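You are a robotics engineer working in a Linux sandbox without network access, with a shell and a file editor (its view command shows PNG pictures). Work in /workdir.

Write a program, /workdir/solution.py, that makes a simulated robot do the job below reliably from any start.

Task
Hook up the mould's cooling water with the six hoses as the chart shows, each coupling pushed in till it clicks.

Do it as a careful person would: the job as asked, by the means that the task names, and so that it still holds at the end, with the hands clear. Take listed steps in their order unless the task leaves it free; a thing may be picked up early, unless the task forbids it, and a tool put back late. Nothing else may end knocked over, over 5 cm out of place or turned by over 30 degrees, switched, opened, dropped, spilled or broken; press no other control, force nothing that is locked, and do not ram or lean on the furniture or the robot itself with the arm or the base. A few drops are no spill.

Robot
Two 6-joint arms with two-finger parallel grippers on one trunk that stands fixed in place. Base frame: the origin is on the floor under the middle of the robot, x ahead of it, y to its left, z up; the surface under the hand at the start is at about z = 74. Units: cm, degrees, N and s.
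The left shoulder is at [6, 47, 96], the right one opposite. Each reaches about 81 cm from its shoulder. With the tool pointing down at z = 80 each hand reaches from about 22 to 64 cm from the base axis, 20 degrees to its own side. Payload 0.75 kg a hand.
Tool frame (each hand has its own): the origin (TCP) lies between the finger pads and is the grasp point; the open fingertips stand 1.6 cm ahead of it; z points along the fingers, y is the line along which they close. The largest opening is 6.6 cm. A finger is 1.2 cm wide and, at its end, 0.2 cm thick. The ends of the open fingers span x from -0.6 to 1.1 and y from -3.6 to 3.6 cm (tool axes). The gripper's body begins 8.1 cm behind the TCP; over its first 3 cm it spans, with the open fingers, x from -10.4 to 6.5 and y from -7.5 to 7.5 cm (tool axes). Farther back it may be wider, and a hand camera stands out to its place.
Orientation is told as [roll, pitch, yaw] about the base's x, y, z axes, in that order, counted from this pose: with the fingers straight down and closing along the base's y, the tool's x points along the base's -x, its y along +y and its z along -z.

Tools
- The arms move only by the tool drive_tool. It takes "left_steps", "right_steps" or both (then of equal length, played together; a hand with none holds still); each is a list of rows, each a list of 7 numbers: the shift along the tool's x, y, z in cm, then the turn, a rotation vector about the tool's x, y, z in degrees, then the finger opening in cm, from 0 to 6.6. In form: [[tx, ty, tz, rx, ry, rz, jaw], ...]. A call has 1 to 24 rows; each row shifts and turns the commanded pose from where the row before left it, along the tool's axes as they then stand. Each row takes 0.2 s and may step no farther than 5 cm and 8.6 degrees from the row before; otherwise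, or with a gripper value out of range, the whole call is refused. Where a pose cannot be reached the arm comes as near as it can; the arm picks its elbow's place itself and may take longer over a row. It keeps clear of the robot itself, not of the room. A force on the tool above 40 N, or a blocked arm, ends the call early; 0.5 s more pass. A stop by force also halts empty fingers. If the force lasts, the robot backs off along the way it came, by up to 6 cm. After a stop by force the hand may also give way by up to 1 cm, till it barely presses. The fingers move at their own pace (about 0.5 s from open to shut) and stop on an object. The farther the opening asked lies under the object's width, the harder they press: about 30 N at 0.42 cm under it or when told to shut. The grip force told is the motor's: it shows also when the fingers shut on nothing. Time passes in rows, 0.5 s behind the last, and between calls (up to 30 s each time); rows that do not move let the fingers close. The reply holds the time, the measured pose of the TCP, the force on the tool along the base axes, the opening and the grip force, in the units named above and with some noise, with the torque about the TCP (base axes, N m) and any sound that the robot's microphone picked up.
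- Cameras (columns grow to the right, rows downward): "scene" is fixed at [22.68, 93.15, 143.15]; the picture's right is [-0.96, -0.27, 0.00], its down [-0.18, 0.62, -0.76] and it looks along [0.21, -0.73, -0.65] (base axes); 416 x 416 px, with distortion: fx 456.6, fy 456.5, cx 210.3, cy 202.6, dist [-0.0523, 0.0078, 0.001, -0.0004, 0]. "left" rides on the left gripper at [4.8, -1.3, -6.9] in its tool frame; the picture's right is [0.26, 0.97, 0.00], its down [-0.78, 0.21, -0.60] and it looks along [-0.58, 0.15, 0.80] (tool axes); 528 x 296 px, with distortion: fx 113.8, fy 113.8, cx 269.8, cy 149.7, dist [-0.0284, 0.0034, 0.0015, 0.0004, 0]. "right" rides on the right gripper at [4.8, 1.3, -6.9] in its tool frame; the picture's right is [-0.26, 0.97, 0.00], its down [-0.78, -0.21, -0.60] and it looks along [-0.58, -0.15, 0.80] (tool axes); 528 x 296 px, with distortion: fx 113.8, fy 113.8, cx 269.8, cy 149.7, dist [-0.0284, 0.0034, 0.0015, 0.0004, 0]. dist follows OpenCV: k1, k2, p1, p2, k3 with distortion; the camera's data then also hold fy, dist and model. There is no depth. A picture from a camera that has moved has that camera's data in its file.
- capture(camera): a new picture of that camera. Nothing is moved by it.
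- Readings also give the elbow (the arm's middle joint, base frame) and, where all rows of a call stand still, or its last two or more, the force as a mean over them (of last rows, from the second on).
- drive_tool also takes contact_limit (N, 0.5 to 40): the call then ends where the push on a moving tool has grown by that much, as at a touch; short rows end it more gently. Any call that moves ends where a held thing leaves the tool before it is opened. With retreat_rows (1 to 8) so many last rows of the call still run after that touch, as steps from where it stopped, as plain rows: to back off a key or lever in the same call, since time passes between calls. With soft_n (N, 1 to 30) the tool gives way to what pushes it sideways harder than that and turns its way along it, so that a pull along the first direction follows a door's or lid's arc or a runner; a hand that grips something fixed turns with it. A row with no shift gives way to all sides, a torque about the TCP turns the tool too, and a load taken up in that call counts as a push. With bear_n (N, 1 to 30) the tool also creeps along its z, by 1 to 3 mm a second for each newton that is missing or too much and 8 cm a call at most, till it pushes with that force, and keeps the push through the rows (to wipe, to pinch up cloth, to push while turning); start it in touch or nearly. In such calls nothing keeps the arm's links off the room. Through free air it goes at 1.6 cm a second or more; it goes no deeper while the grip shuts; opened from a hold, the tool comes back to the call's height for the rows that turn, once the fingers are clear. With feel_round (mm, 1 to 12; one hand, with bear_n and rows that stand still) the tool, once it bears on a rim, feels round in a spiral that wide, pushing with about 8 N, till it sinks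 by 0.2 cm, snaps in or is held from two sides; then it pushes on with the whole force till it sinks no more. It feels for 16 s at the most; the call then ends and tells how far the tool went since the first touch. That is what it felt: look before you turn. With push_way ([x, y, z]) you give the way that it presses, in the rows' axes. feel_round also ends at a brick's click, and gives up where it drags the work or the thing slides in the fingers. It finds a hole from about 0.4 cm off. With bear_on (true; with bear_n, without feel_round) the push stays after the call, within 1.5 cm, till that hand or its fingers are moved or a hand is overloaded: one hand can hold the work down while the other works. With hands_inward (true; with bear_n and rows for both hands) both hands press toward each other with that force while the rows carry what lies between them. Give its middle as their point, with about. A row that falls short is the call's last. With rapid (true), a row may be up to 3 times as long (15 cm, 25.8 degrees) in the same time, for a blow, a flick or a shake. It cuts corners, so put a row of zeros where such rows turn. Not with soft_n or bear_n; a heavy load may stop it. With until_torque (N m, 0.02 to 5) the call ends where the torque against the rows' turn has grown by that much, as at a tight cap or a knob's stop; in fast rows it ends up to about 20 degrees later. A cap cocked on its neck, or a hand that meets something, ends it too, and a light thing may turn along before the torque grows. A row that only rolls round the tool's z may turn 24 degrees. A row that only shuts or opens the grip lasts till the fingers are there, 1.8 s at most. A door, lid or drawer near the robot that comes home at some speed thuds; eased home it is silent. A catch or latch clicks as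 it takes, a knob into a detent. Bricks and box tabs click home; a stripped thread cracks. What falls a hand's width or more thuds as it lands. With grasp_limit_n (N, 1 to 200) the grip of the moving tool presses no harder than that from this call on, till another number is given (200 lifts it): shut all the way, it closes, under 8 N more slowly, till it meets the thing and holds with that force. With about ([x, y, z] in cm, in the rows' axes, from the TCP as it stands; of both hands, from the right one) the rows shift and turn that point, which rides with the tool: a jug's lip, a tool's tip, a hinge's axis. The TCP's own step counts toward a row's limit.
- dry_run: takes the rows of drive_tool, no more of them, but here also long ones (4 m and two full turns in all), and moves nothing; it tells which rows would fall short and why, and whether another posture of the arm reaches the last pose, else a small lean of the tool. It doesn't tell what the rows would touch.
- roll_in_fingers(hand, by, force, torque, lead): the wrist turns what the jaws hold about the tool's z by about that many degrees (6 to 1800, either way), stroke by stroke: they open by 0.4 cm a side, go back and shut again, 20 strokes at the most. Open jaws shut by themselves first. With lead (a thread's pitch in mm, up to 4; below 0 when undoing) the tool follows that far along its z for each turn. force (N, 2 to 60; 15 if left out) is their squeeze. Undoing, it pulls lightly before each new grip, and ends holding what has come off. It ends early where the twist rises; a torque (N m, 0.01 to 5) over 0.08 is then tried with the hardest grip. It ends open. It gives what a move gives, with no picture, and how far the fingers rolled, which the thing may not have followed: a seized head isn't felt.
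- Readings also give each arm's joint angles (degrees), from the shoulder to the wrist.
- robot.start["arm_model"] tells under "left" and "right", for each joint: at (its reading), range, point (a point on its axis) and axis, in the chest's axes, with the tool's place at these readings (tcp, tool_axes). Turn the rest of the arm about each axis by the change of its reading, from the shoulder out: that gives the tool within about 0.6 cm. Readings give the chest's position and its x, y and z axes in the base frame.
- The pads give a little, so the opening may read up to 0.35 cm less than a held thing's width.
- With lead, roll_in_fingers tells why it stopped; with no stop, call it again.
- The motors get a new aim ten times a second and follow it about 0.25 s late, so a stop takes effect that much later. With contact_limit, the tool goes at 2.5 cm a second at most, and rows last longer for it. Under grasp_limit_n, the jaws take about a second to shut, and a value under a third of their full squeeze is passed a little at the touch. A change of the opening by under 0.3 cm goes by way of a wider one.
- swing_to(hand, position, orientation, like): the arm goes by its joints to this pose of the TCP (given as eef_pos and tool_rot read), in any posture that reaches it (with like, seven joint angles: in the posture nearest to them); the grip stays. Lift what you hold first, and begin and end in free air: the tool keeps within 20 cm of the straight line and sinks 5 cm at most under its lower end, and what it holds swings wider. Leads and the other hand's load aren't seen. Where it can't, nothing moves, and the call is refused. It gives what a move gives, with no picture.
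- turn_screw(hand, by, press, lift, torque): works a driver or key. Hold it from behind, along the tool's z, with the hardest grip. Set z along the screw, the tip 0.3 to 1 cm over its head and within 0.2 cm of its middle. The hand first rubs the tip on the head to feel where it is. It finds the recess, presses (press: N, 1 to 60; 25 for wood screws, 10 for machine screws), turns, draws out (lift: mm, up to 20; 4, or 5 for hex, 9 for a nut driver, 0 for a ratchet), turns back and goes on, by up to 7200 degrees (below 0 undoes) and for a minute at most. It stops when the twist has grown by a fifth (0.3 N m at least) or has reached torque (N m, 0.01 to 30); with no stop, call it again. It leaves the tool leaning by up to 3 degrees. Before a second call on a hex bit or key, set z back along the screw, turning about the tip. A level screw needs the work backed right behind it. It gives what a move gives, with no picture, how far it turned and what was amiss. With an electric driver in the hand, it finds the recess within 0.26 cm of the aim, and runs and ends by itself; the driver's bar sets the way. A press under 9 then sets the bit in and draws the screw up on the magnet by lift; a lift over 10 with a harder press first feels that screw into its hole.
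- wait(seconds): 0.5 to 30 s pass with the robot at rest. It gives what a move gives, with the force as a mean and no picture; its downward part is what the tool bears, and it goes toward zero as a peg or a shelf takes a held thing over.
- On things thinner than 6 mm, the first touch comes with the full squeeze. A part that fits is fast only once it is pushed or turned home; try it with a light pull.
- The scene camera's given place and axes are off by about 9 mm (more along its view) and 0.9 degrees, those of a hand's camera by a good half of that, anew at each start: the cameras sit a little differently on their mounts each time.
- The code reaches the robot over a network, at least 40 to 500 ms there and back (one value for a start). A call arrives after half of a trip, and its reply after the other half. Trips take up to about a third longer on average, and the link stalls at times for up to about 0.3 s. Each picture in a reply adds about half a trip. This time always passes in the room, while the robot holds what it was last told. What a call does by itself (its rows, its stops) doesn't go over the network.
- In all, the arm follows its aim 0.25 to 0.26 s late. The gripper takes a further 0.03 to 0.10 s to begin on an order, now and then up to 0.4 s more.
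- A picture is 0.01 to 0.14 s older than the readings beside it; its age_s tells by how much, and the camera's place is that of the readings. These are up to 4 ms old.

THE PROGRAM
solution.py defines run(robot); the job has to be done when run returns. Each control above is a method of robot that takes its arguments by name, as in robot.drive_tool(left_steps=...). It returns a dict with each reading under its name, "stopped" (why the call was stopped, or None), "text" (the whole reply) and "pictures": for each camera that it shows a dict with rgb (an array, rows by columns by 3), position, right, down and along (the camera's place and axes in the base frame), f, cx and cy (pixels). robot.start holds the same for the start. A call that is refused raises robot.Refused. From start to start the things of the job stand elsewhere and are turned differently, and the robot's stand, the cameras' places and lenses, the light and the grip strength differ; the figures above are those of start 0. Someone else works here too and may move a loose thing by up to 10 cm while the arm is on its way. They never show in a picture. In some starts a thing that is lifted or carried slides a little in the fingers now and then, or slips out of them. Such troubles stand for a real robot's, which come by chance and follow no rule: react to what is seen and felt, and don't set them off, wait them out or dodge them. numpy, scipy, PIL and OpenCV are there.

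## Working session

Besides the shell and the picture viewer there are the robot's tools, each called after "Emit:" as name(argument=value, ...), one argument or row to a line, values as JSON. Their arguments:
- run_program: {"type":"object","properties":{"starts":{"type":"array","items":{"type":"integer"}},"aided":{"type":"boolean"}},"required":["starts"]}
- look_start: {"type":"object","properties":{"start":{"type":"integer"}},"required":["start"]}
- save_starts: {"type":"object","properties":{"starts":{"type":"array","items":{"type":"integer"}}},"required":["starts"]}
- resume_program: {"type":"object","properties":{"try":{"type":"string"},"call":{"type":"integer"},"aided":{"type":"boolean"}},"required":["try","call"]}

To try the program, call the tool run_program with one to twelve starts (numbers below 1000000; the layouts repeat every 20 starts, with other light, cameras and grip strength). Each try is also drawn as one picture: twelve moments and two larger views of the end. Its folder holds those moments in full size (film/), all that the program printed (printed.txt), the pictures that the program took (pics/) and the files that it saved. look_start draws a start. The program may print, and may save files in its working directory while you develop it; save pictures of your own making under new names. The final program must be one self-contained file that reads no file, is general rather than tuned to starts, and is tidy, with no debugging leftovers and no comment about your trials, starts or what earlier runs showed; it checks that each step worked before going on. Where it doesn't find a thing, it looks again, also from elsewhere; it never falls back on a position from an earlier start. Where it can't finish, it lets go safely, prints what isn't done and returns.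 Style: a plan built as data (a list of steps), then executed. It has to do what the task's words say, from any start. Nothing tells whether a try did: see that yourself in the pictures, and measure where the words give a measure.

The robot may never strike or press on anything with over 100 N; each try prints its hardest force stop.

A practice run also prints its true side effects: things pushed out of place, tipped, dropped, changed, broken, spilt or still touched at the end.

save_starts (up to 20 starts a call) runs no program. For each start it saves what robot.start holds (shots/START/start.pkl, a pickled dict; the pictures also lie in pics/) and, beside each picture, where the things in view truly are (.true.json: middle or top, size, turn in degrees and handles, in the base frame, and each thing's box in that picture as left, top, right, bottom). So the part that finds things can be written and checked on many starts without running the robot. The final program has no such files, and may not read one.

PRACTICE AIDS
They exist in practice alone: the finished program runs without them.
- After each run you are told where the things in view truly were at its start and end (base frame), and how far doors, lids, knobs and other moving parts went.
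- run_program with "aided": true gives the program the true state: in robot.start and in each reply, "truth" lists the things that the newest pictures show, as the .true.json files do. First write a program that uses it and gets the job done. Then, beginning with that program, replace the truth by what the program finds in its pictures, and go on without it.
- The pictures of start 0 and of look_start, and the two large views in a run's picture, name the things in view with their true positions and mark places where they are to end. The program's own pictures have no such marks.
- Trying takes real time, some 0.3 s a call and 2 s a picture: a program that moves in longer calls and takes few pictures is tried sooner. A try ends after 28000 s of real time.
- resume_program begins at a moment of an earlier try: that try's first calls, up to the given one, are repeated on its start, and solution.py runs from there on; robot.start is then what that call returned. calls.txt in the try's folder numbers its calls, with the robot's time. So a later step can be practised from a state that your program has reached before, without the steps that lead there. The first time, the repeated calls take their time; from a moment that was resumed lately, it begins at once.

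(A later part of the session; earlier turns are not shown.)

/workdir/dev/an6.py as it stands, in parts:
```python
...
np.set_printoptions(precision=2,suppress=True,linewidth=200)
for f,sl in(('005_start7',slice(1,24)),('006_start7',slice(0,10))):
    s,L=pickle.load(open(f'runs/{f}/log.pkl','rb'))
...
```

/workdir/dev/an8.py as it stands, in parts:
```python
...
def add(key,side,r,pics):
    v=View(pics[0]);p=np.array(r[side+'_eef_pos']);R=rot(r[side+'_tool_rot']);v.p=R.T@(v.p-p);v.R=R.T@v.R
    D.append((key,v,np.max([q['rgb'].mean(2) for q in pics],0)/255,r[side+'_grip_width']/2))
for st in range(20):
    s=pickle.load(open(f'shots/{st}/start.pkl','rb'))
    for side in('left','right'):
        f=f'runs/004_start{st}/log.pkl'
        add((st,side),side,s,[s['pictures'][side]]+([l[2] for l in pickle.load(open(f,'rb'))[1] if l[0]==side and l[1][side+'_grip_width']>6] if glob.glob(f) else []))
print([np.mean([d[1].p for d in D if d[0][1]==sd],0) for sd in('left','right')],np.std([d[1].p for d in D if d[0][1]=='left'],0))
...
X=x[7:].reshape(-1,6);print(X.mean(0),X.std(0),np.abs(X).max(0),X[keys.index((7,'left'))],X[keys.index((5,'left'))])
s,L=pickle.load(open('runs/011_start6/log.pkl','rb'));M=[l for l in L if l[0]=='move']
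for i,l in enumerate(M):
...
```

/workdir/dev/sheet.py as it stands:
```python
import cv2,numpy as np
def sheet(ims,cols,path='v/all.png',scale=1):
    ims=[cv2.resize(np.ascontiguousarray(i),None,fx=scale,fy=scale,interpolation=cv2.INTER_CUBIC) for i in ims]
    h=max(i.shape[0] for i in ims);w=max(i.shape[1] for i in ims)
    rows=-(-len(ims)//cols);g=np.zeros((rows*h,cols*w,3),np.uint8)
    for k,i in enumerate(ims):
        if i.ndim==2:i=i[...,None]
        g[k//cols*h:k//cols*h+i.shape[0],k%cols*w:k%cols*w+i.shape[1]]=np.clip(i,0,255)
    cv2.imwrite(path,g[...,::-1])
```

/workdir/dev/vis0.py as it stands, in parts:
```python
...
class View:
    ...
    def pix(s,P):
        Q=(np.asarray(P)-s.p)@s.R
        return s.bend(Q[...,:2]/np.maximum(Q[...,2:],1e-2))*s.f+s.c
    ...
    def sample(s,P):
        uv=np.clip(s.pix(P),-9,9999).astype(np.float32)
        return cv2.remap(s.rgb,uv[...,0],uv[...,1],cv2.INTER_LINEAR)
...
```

View /workdir/start0/pics/000_scene.png

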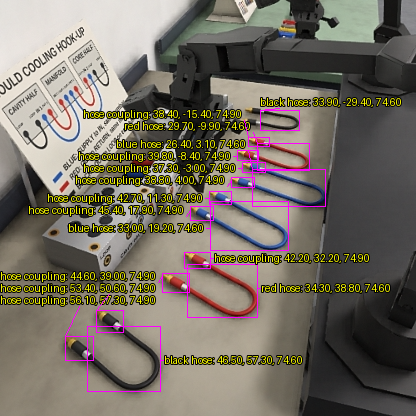

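```bash
cd /workdir && cat > dev/t1.py <<'E'
import pickle,sys;sys.path.insert(0,'dev')
from sheet import *
ims=[]
for st in range(20):
    s=pickle.load(open(f'shots/{st}/start.pkl','rb'))
    im=s['pictures']['scene']['rgb'].copy();cv2.putText(im,str(st),(3,25),0,.8,(0,255,0),2);ims.append(im)
sheet(ims,5)
s,L=pickle.load(open('runs/004_start5/log.pkl','rb'))
sheet([l[2]['rgb'][::-1,::-1] for l in L[:12]],3,'v/b.png')
for l in L: print(l[0],l[1][l[0]+'_eef_pos'],l[1][l[0]+'_tool_rot'])
print(s.keys()); print({k:v for k,v in L[0][2].items() if k!='rgb'})
E
python3 dev/t1.py
```

```text
left [37.78, 32.13, 98.18] [-0.2, 0.5, 0.0]
left [38.12, 10.19, 98.06] [-0.3, -0.1, 0.1]
left [40.22, 5.1, 95.67] [-0.6, -25.3, 0.4]
left [45.2, 4.81, 90.8] [-1.0, -45.0, 1.0]
left [45.01, 14.7, 86.76] [0.5, -18.9, -0.1]
left [44.61, 24.82, 89.16] [0.4, -43.9, -0.1]
left [44.77, 39.93, 89.16] [-0.7, -18.5, 0.0]
right [37.82, -32.19, 98.15] [0.4, 0.2, -0.2]
right [38.05, -10.28, 98.13] [0.2, -0.1, -0.2]
right [40.3, -5.11, 95.63] [0.7, -25.3, -0.5]
right [45.28, -5.02, 90.8] [0.8, -45.2, -0.8]
right [44.91, -15.01, 86.87] [-0.5, -19.3, 0.3]
right [45.19, -24.87, 89.21] [-0.6, -44.3, 0.5]
right [44.43, -39.87, 89.02] [0.5, -18.5, -0.1]
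dict_keys(['stopped', 'text', 't', 'left_eef_pos', 'left_tool_rot', 'left_wrist_force', 'left_moment', 'left_grip_width', 'left_grip_force', 'left_joint angles', 'left_elbow', 'right_eef_pos', 'right_tool_rot', 'right_wrist_force', 'right_moment', 'right_grip_width', 'right_grip_force', 'right_joint angles', 'right_elbow', 'chest position', 'chest axes', 'truth', 'pictures', 'arm_model'])
{'position': array([ 33.14,  30.88, 105.15]), 'right': array([-0.2562,  0.9666, -0.002 ]), 'down': array([0.7808, 0.2082, 0.5889]), 'along': array([ 0.5697,  0.1493, -0.8082]), 'f': 113.8, 'cx': 269.8, 'cy': 149.7, 'fy': 113.8, 'dist': array([-0.0284,  0.0034,  0.0015,  0.0004,  0.    ]), 'model': 'radial', 'age_s': 0.038}
```

View /workdir/v/all.png

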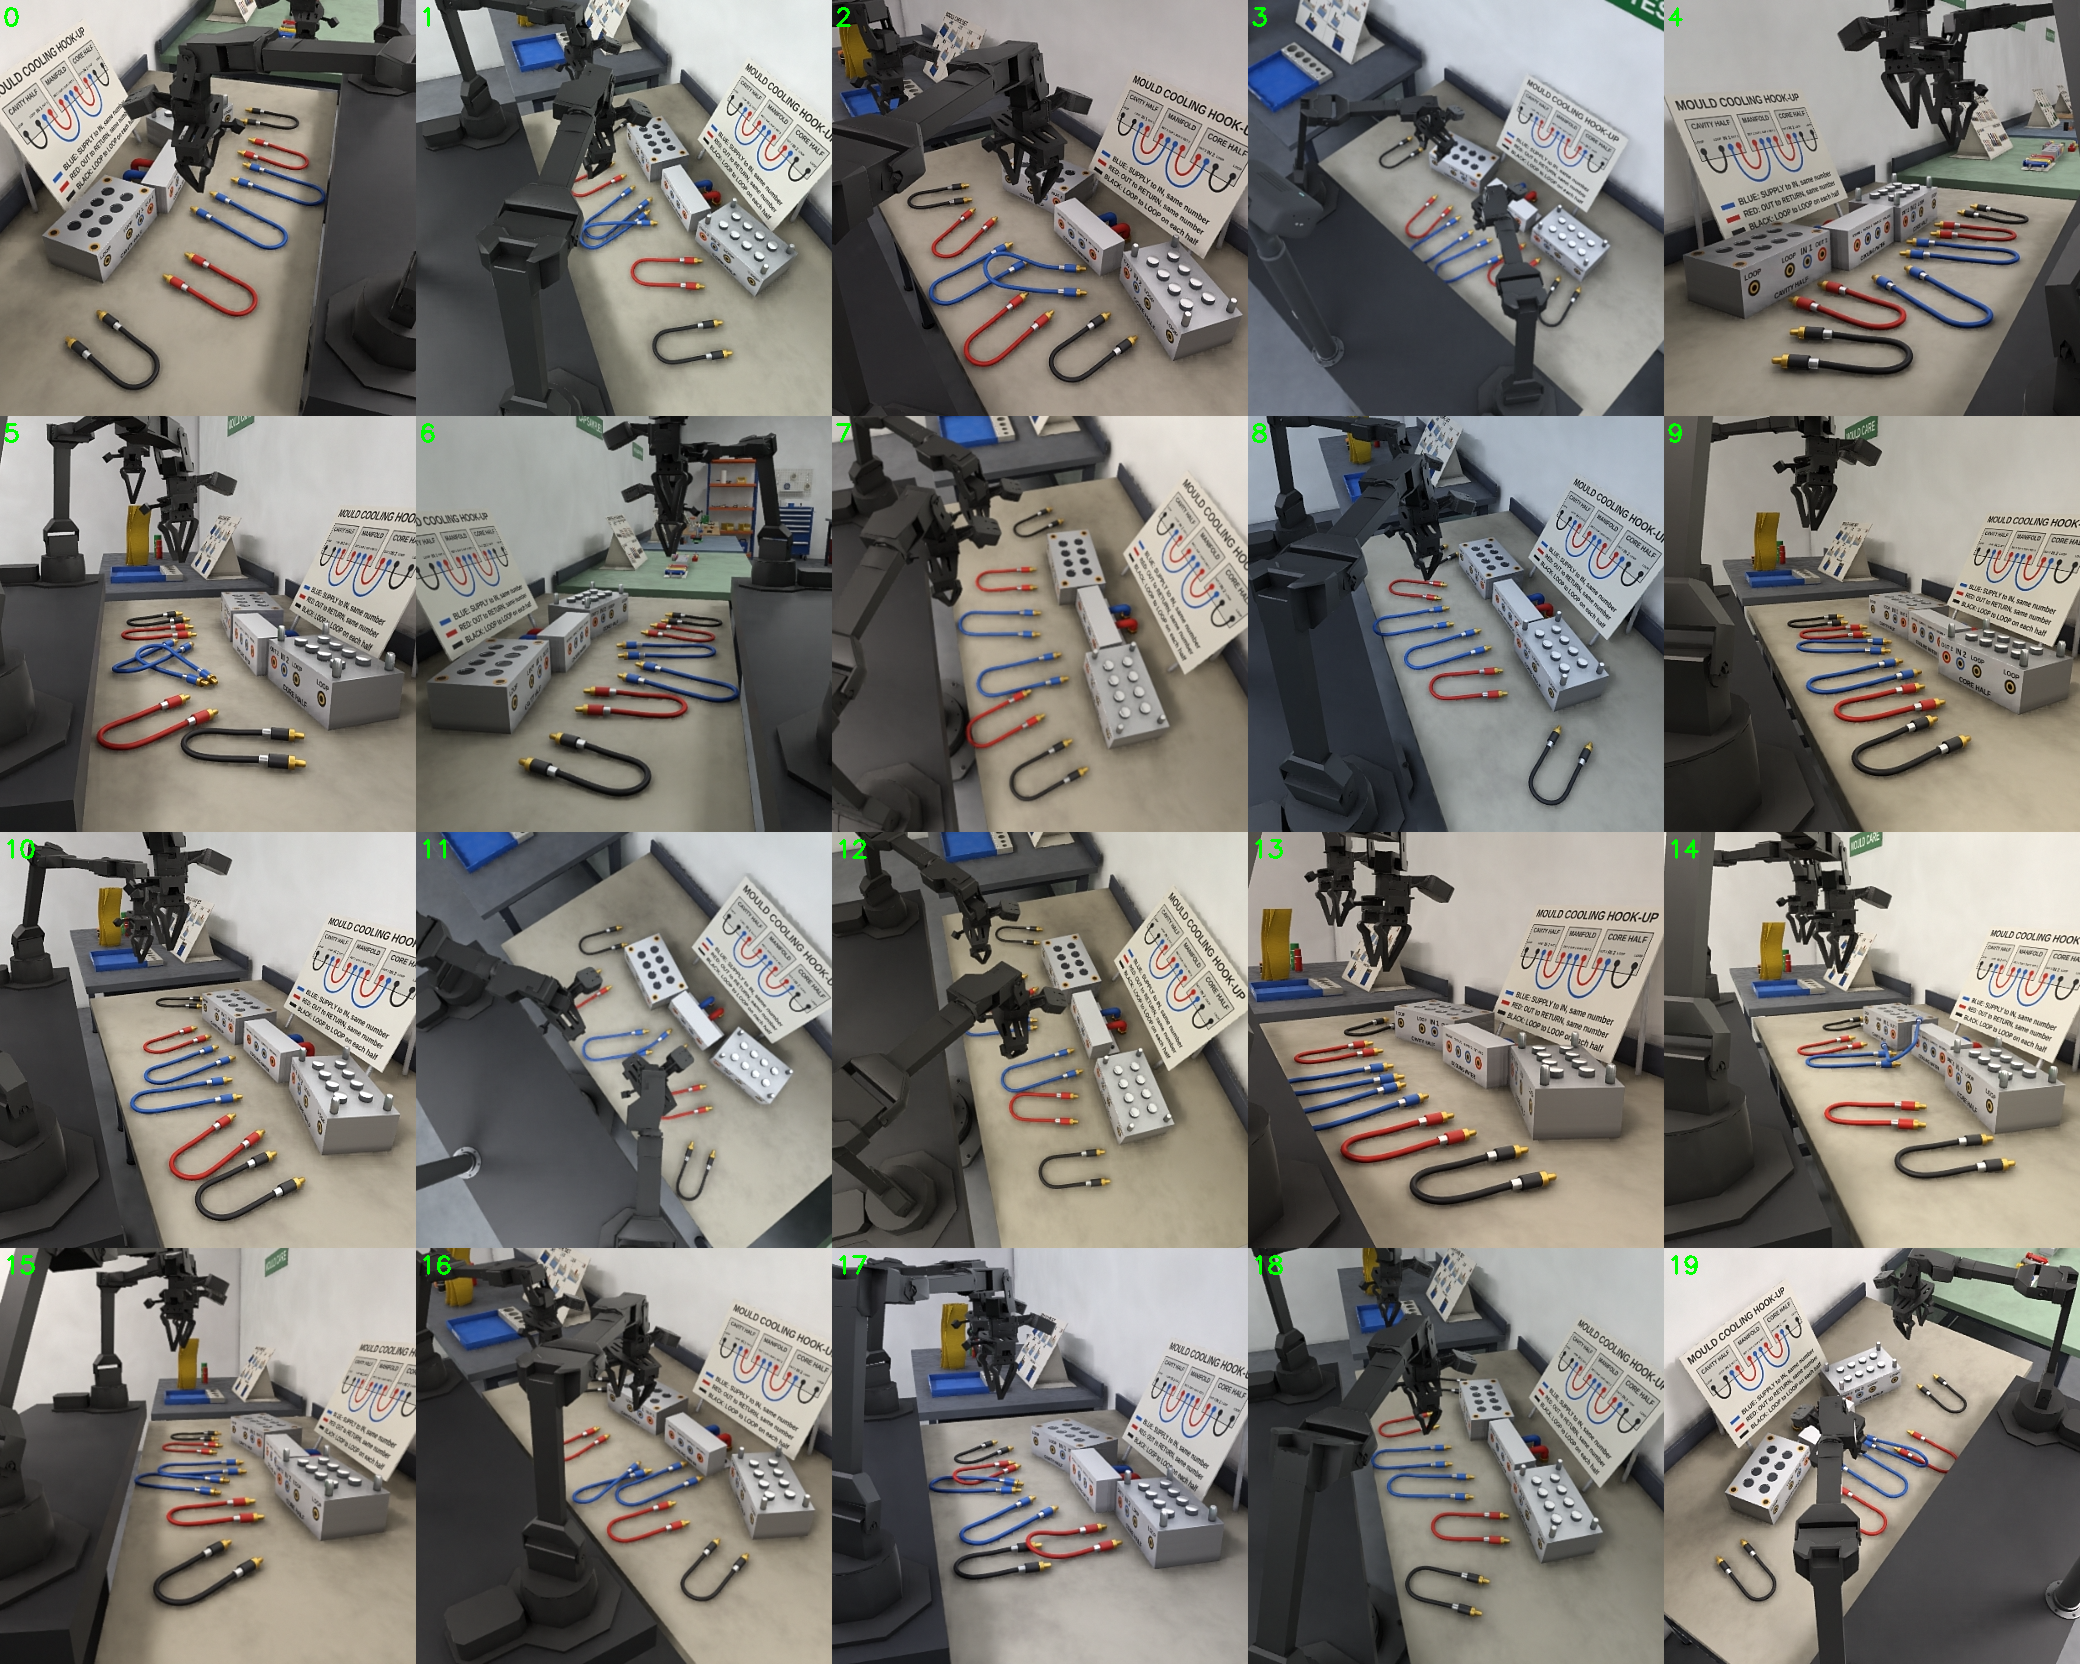

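View /workdir/v/b.png

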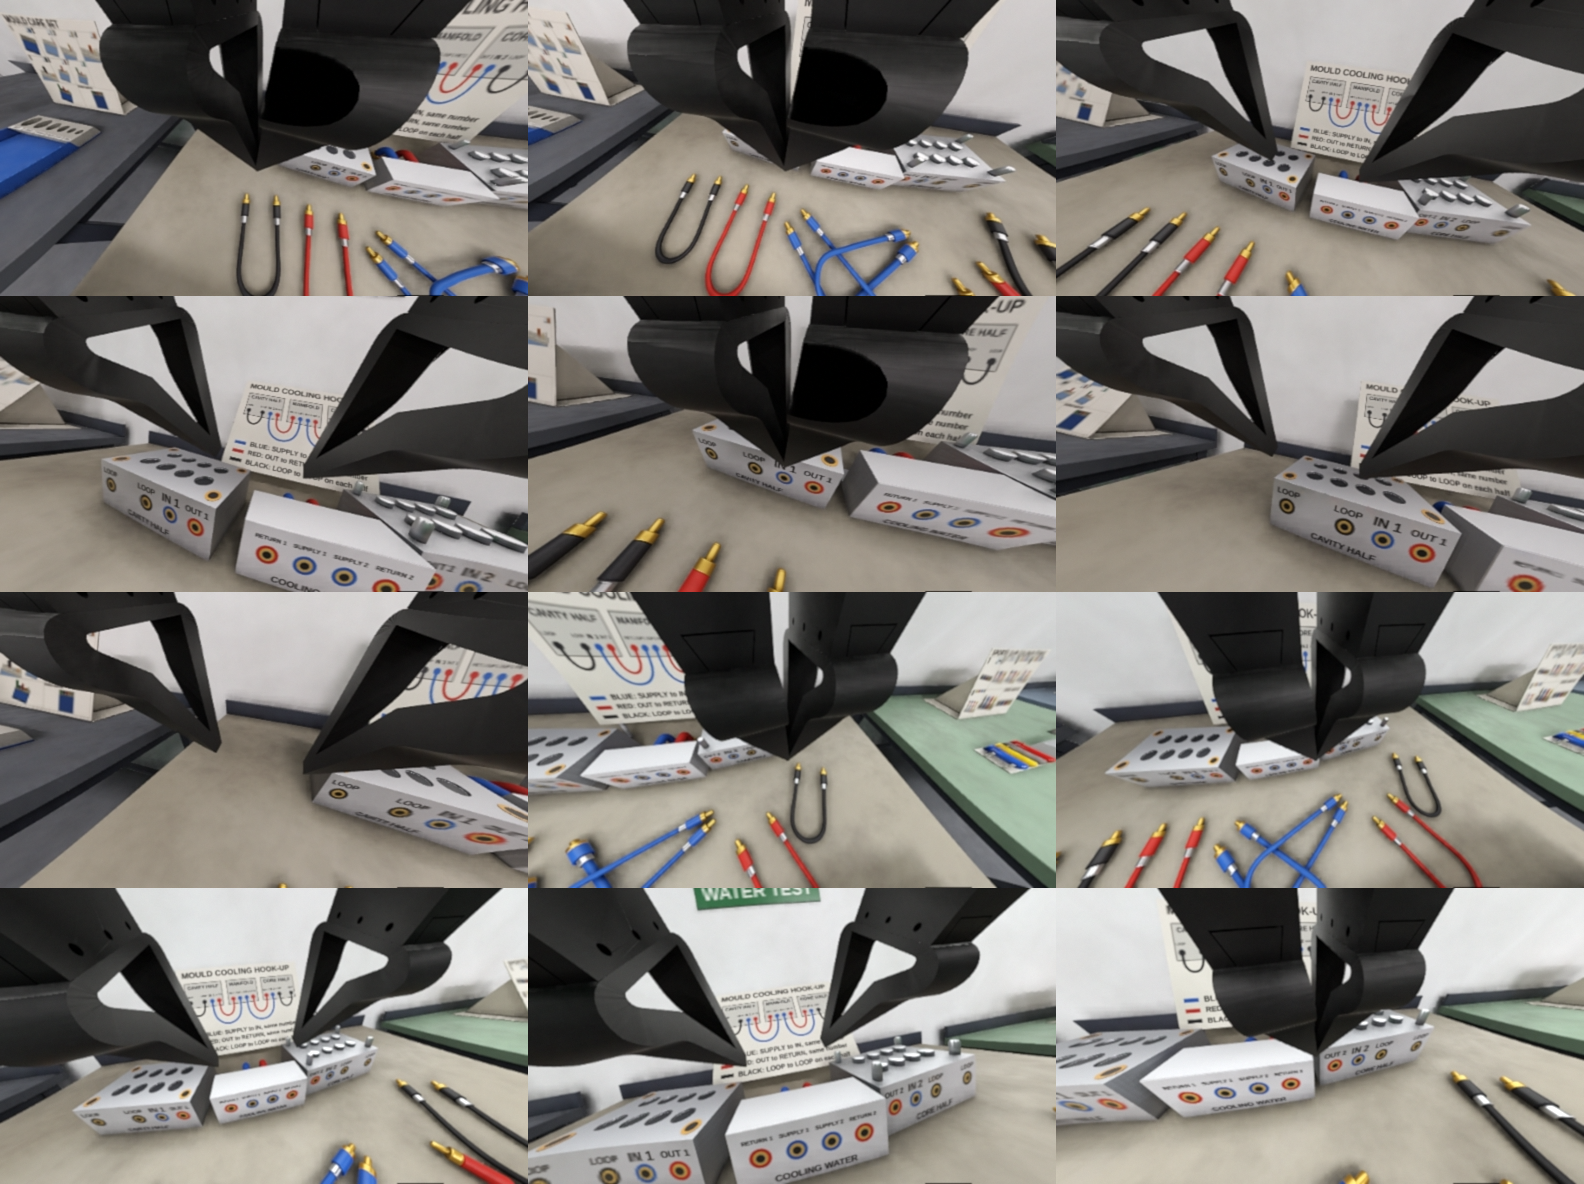

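```bash
cd /workdir && cat > dev/t1.py <<'E'
import pickle,sys,json,glob;sys.path.insert(0,'dev')
from sheet import *
ims=[]
for d in('005_start7','011_start4','011_start5','011_start6'):
    s,L=pickle.load(open(f'runs/{d}/log.pkl','rb'))
    P=[l for l in L if l[0]=='pic' and l[1]!='scene']
    print(d,[l[2] for l in P])
    for l in (P[:8] if '005' in d else [P[i] for i in (1,3,5,7)]):
        im=cv2.resize(l[3]['rgb'][::-1,::-1][80:250,180:340],None,fx=2.4,fy=2.4,interpolation=cv2.INTER_CUBIC)
        cv2.putText(im,str(l[2])+str(l[4]['left_tool_rot'][1]),(3,15),0,.5,(0,255,0));ims.append(im)
sheet(ims,5)
print(s['arm_model']['left'])
print({min(t['centre'][2] for t in pickle.load(open(f,'rb'))[0]['truth']) for f in glob.glob('runs/004*/log.pkl')})
E
python3 dev/t1.py; cat shots/3/pics/*scene.true.json | head -c 600; for i in $(seq 0 19); do python3 -c "
import json,glob
d=json.load(open(glob.glob('shots/$i/pics/*scene.true.json')[0]))
d=d if isinstance(d,list) else d.get('things',d)
print(min(t['centre'][2] for t in d if t['name']=='hose coupling'),end=' ')"; done
```

```text
005_start7 ['above', 'close', 'at', 'shut', 'lift', 'pre', 'pre2', 'in']
011_start4 ['a12', 'a3', 'held', 'held', 'a12', 'a3', 'held', 'held']
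011_start5 ['a12', 'a3', 'held', 'held', 'a12', 'a3', 'held', 'held']
011_start6 ['a12', 'a3', 'held', 'held', 'a12', 'a3', 'held', 'held']
{'at': [50.43, 8.98, 0.0, 76.39, -0.06, 95.4, 50.38], 'range': [[-175.0, 175.0], [-104.0, 70.0], [0.0, 0.0], [2.0, 178.0], [-175.0, 175.0], [-105.0, 126.0], [-175.0, 175.0]], 'point': [[6.0, 47.0, -4.8], [6.0, 47.0, 0.0], [6.0, 47.0, 0.0], [12.73, 38.86, 28.7], [25.43, 23.49, 30.32], [31.78, 15.81, 31.13], [31.7, 15.92, 20.66]], 'axis': [[0.0, 0.0, -1.0], [0.7709, 0.637, 0.0], [0.0, 0.0, 0.0], [0.7709, 0.637, 0.0], [-0.6349, 0.7683, -0.0809], [0.7708, 0.6371, 0.0011], [0.0077, -0.011, 0.9999]], 'slides': [False, False, False, False, False, False, False], 'tcp': [31.63, 16.03, 11.16], 'tool_axes': [[-1.0, 0.0, 0.0069], [0.0001, 0.9999, 0.011], [-0.0069, 0.011, -0.9999]]}
{74.6}
{"time_s": 0.0, "things": [{"name": "black hose", "centre": [42.5, 46.8, 74.6], "corners": [[38.6, 44.3, 74.4], [48.2, 42.7, 74.9], [48.9, 49.8, 74.9], [39.2, 50.0, 74.4]], "top_z": 74.9, "box": [130, 144, 163, 169]}, {"name": "hose coupling", "centre": [51.7, 49.6, 74.9], "size": [1.8, 1.8, 6.0], "yaw": -96.0, "tilt": 90, "foot_top_z": [74.0, 75.8], "box": [151, 136, 165, 145]}, {"name": "hose coupling", "centre": [51.0, 42.4, 74.9], "size": [1.8, 1.8, 6.0], "yaw": -95.0, "tilt": 90, "foot_top_z": [74.0, 75.8], "box": [161, 148, 175, 157]}, {"name": "red hose", "centre": [30.2, 17.5, 74.6], "74.9 74.9 74.9 74.9 74.9 74.9 74.9 74.9 74.9 74.9 74.9 74.9 74.9 74.9 74.9 74.9 74.9 74.9 74.9 74.9 
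```

View /workdir/v/all.png

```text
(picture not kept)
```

```bash
cd /workdir && cat > dev/t1.py <<'E'
import pickle,sys,json,glob;sys.path.insert(0,'dev')
from sheet import *
from vis0 import *
ims=[]
for st,i in((5,4),(7,4),(1,4),(18,4),(16,11),(10,11)):
    s,L=pickle.load(open(f'runs/004_start{st}/log.pkl','rb'))
    rec=pickle.load(open('dev/ba.pkl','rb'))[st][2][i]
    v=View(L[i][2]);v.p,v.R=rec[6],rec[7]
    T=[t for t in L[i][3] if t['name']=='hose coupling' and 20<v.pix(t['centre'])[1]<200]
    if not T: continue
    t=min(T,key=lambda t:np.linalg.norm(t['centre']-v.p));c=np.array(t['centre']);a=np.radians(t['yaw']+90);u=np.array([np.cos(a),np.sin(a),0])
    w=np.cross(u,v.p-c);w/=np.linalg.norm(w)
    S,Y=np.meshgrid(np.arange(-5,5,.02),np.arange(-2,2,.02))
    ims.append(v.sample(c+S[...,None]*u+Y[...,None]*w)*255)
s,L=pickle.load(open(f'runs/011_start4/log.pkl','rb'))
P=[l for l in L if l[0]=='pic' and l[1]!='scene']
ims=[]
for i,box in((1,(125,215,230,320)),(7,(115,205,215,305)),(3,(110,200,215,305)),(5,(105,195,205,295))):
    ims.append(cv2.resize((P[i][3]['rgb'][::-1,::-1][box[0]:box[1],box[2]:box[3]]/255.)**.7*255,None,fx=6,fy=6,interpolation=cv2.INTER_CUBIC))
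sheet(ims,2)
E
python3 dev/t1.py
```

```text
(no output)
```

View /workdir/v/all.png

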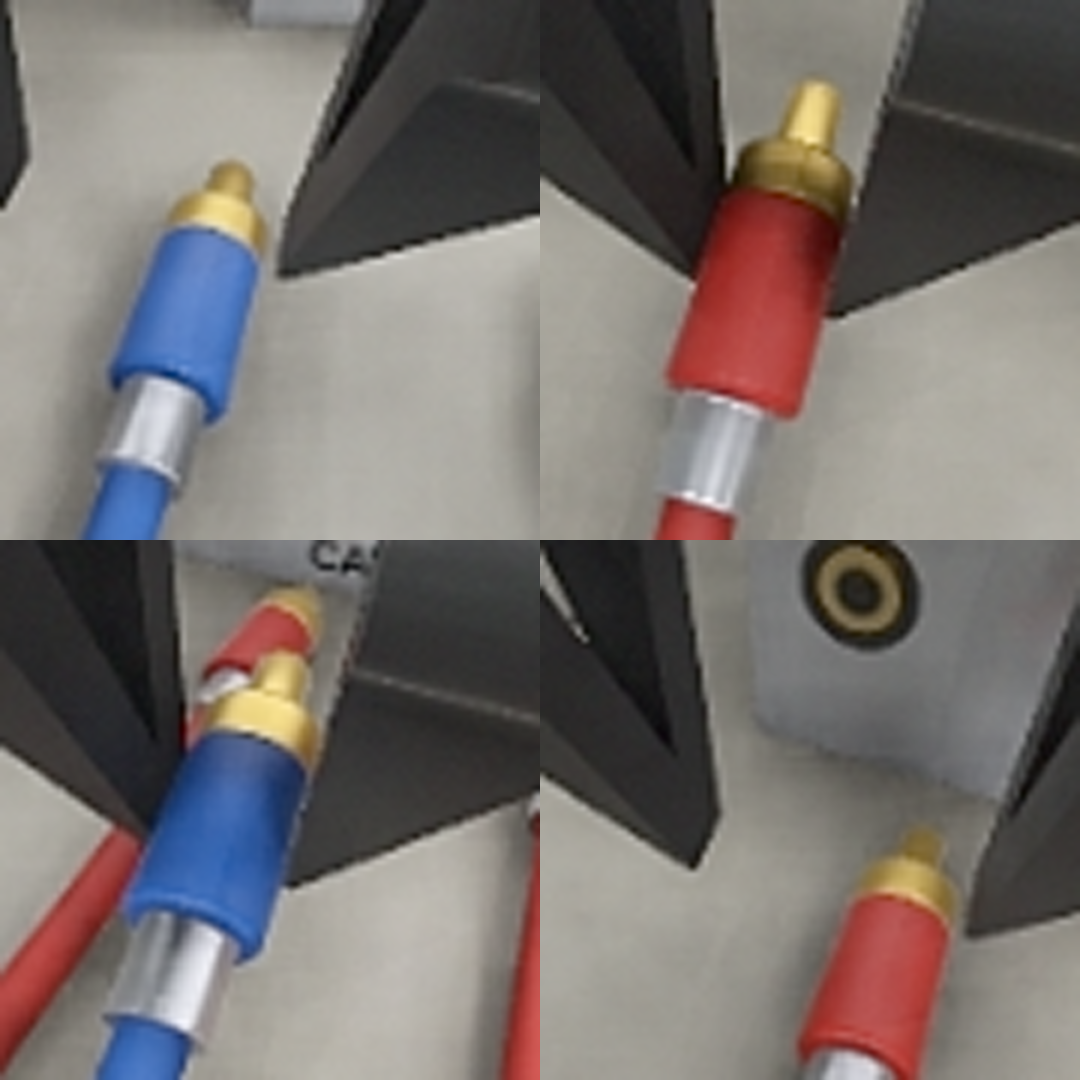

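```bash
cd /workdir && cat > dev/t1.py <<'E'
import pickle,sys,json,glob;sys.path.insert(0,'dev')
from sheet import *
from vis0 import *
np.set_printoptions(precision=2,suppress=True,linewidth=200)
BA=pickle.load(open('dev/ba.pkl','rb'))
for st in (1,5,7,10,14,16,18,19):
    s,L=pickle.load(open(f'runs/004_start{st}/log.pkl','rb'))
    for o in(0,7):
        W=[np.median(L[o+i][2]['rgb'][10:110,170:360].reshape(-1,3),0)/255 for i in(0,1,2,4)];w=W[1]
        C={'g':[],'r':[],'b':[],'k':[],'f':[]}
        for i in(0,1):
            v=View(L[o+i][2]);v.p,v.R=BA[st][2][o+i][6:8]
            for t in L[o+i][3]:
                if t['name']!='hose coupling':continue
                c=np.array(t['centre']);a=np.radians(t['yaw']+90);u=np.array([np.cos(a),np.sin(a),0]);e=(v.p-c)/np.linalg.norm(v.p-c);e-=u*(u@e);e/=np.linalg.norm(e)
                if np.linalg.norm(v.p-c)>42 or not 10<v.pix(c)[1]<125: continue
                x=v.sample(np.array([[c+1.2*u+.8*e,c-.5*u+.8*e,c-2.4*u+.55*e]]))[0]/w
                C['g'].append(x[0]);C['f'].append(x[2]);C['r' if x[1,0]>x[1,1]+.3 else 'b' if x[1,2]>x[1,0]+.3 else 'k'].append(x[1])
        print(st,w,np.array(W)[:,1],*[f'{k}{np.median(c,0)}' for k,c in C.items() if c])
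for st in(0,7):
  for t in json.load(open(glob.glob(f'shots/{st}/pics/*scene.true.json')[0]))['things']:
    if t['name']!='hose coupling': print(t['name'],t['corners'])
E
python3 dev/t1.py
```

```text
1 [0.58 0.56 0.53] [0.55 0.56 0.53 0.46] g[1.01 0.87 0.62] r[1.13 0.37 0.31] b[0.39 0.65 1.19] k[1.17 1.04 0.6 ] f[0.92 0.63 0.78]
1 [0.59 0.54 0.51] [0.64 0.54 0.55 0.59] g[1.02 0.97 0.78] r[0.97 0.33 0.21] k[1.08 1.1  1.01] f[0.91 0.92 0.98]
5 [0.66 0.61 0.57] [0.58 0.61 0.61 0.55] g[1.3  1.21 0.72] r[1.17 0.41 0.4 ] b[0.46 0.75 1.32] k[0.37 0.39 0.41] f[1.15 1.2  1.32]
5 [0.66 0.64 0.6 ] [0.64 0.64 0.7  0.71] g[1.03 0.99 0.95] b[0.45 0.72 1.3 ] k[0.99 0.98 0.84] f[0.93 0.75 0.88]
7 [0.66 0.64 0.59] [0.68 0.64 0.6  0.62] g[1.19 1.03 0.62] r[1.13 0.36 0.35] b[0.35 0.64 1.22] f[1.17 1.24 1.35]
7 [0.68 0.63 0.58] [0.59 0.63 0.64 0.59] g[1.19 1.03 0.59] r[1.17 0.36 0.34] b[0.36 0.65 1.23] f[1.02 1.06 1.13]
10 [0.59 0.58 0.53] [0.55 0.58 0.56 0.56] g[0.98 0.87 0.54] r[0.89 0.26 0.21] b[0.41 0.58 1.03] f[0.56 0.64 1.08]
10 [0.68 0.62 0.56] [0.53 0.62 0.55 0.51] g[1.04 0.94 0.6 ] r[1.03 0.38 0.37] b[0.4  0.65 1.14] f[0.96 0.98 1.11]
14 [0.93 0.81 0.69] [0.72 0.81 0.67 0.64] g[0.75 0.77 0.81] r[0.74 0.42 0.4 ] k[0.88 0.88 0.87] f[0.85 0.77 0.77]
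14 [0.94 0.87 0.78] [0.91 0.87 0.86 0.93] g[0.76 0.74 0.63] r[1.05 0.44 0.41] b[0.3  0.49 0.96] k[0.84 0.83 0.81] f[0.81 0.71 0.78]
16 [0.61 0.56 0.51] [0.53 0.56 0.54 0.53] g[0.84 0.71 0.64] r[0.92 0.4  0.38] b[0.39 0.53 0.85] f[0.73 0.72 0.74]
16 [0.62 0.56 0.52] [0.58 0.56 0.58 0.57] g[1.07 1.09 1.08] r[1.22 0.43 0.41] b[0.61 0.72 1.02] k[1.05 1.09 1.07] f[1.06 1.08 1.06]
18 [0.62 0.61 0.6 ] [0.62 0.61 0.62 0.62] g[0.57 0.52 0.64] r[0.79 0.43 0.41] b[0.34 0.52 0.91] k[0.62 0.43 0.4 ] f[0.65 0.65 0.68]
18 [0.91 0.86 0.8 ] [0.8  0.86 0.73 0.85] g[0.66 0.8  1.05] b[0.4  0.69 1.22] k[0.88 0.88 0.85] f[0.85 0.91 0.9 ]
19 [0.71 0.69 0.64] [0.71 0.69 0.67 0.68] g[0.93 0.84 0.53] r[1.1  0.41 0.36] b[0.39 0.56 1.02] k[0.71 0.7  0.7 ] f[0.55 0.58 0.86]
19 [0.65 0.61 0.56] [0.53 0.61 0.55 0.51] g[0.8  0.75 0.66] r[1.11 0.41 0.34] b[0.45 0.59 0.98] k[1.15 1.06 0.7 ] f[0.84 0.55 0.74]
black hose [[42.1, 56.1, 74.4], [50.8, 51.7, 74.9], [53.5, 58.4, 74.9], [44.3, 61.3, 74.4]]
red hose [[29.0, 38.0, 74.4], [39.5, 33.1, 74.9], [41.9, 39.9, 74.9], [30.6, 42.7, 74.4]]
blue hose [[25.7, 19.6, 74.5], [40.1, 12.4, 74.9], [42.9, 19.0, 74.9], [27.6, 24.2, 74.5]]
blue hose [[19.1, 2.2, 74.5], [34.5, -2.4, 74.9], [36.1, 4.7, 74.9], [20.1, 7.0, 74.5]]
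red hose [[24.5, -11.3, 74.4], [35.6, -14.8, 74.9], [37.1, -7.8, 74.9], [25.5, -6.5, 74.4]]
black hose [[30.2, -26.5, 74.4], [30.2, -32.2, 74.4], [39.9, -33.0, 74.9], [39.9, -25.7, 74.9]]
black hose [[47.9, 36.6, 74.4], [49.6, 31.1, 74.4], [59.0, 33.3, 74.9], [56.9, 40.2, 74.9]]
red hose [[32.0, 13.0, 74.4], [43.1, 9.5, 74.9], [44.6, 16.6, 74.9], [33.0, 17.8, 74.4]]
blue hose [[24.7, -1.0, 74.5], [39.9, -6.4, 74.9], [41.9, 0.5, 74.9], [26.1, 3.8, 74.5]]
blue hose [[27.5, -16.1, 74.5], [27.4, -21.1, 74.5], [43.5, -22.5, 74.9], [43.6, -15.3, 74.9]]
red hose [[22.5, -28.9, 74.4], [23.8, -33.7, 74.4], [35.3, -31.9, 74.9], [33.5, -24.9, 74.9]]
black hose [[30.6, -42.1, 74.4], [31.8, -47.7, 74.4], [41.4, -46.3, 74.9], [39.9, -39.3, 74.9]]
```

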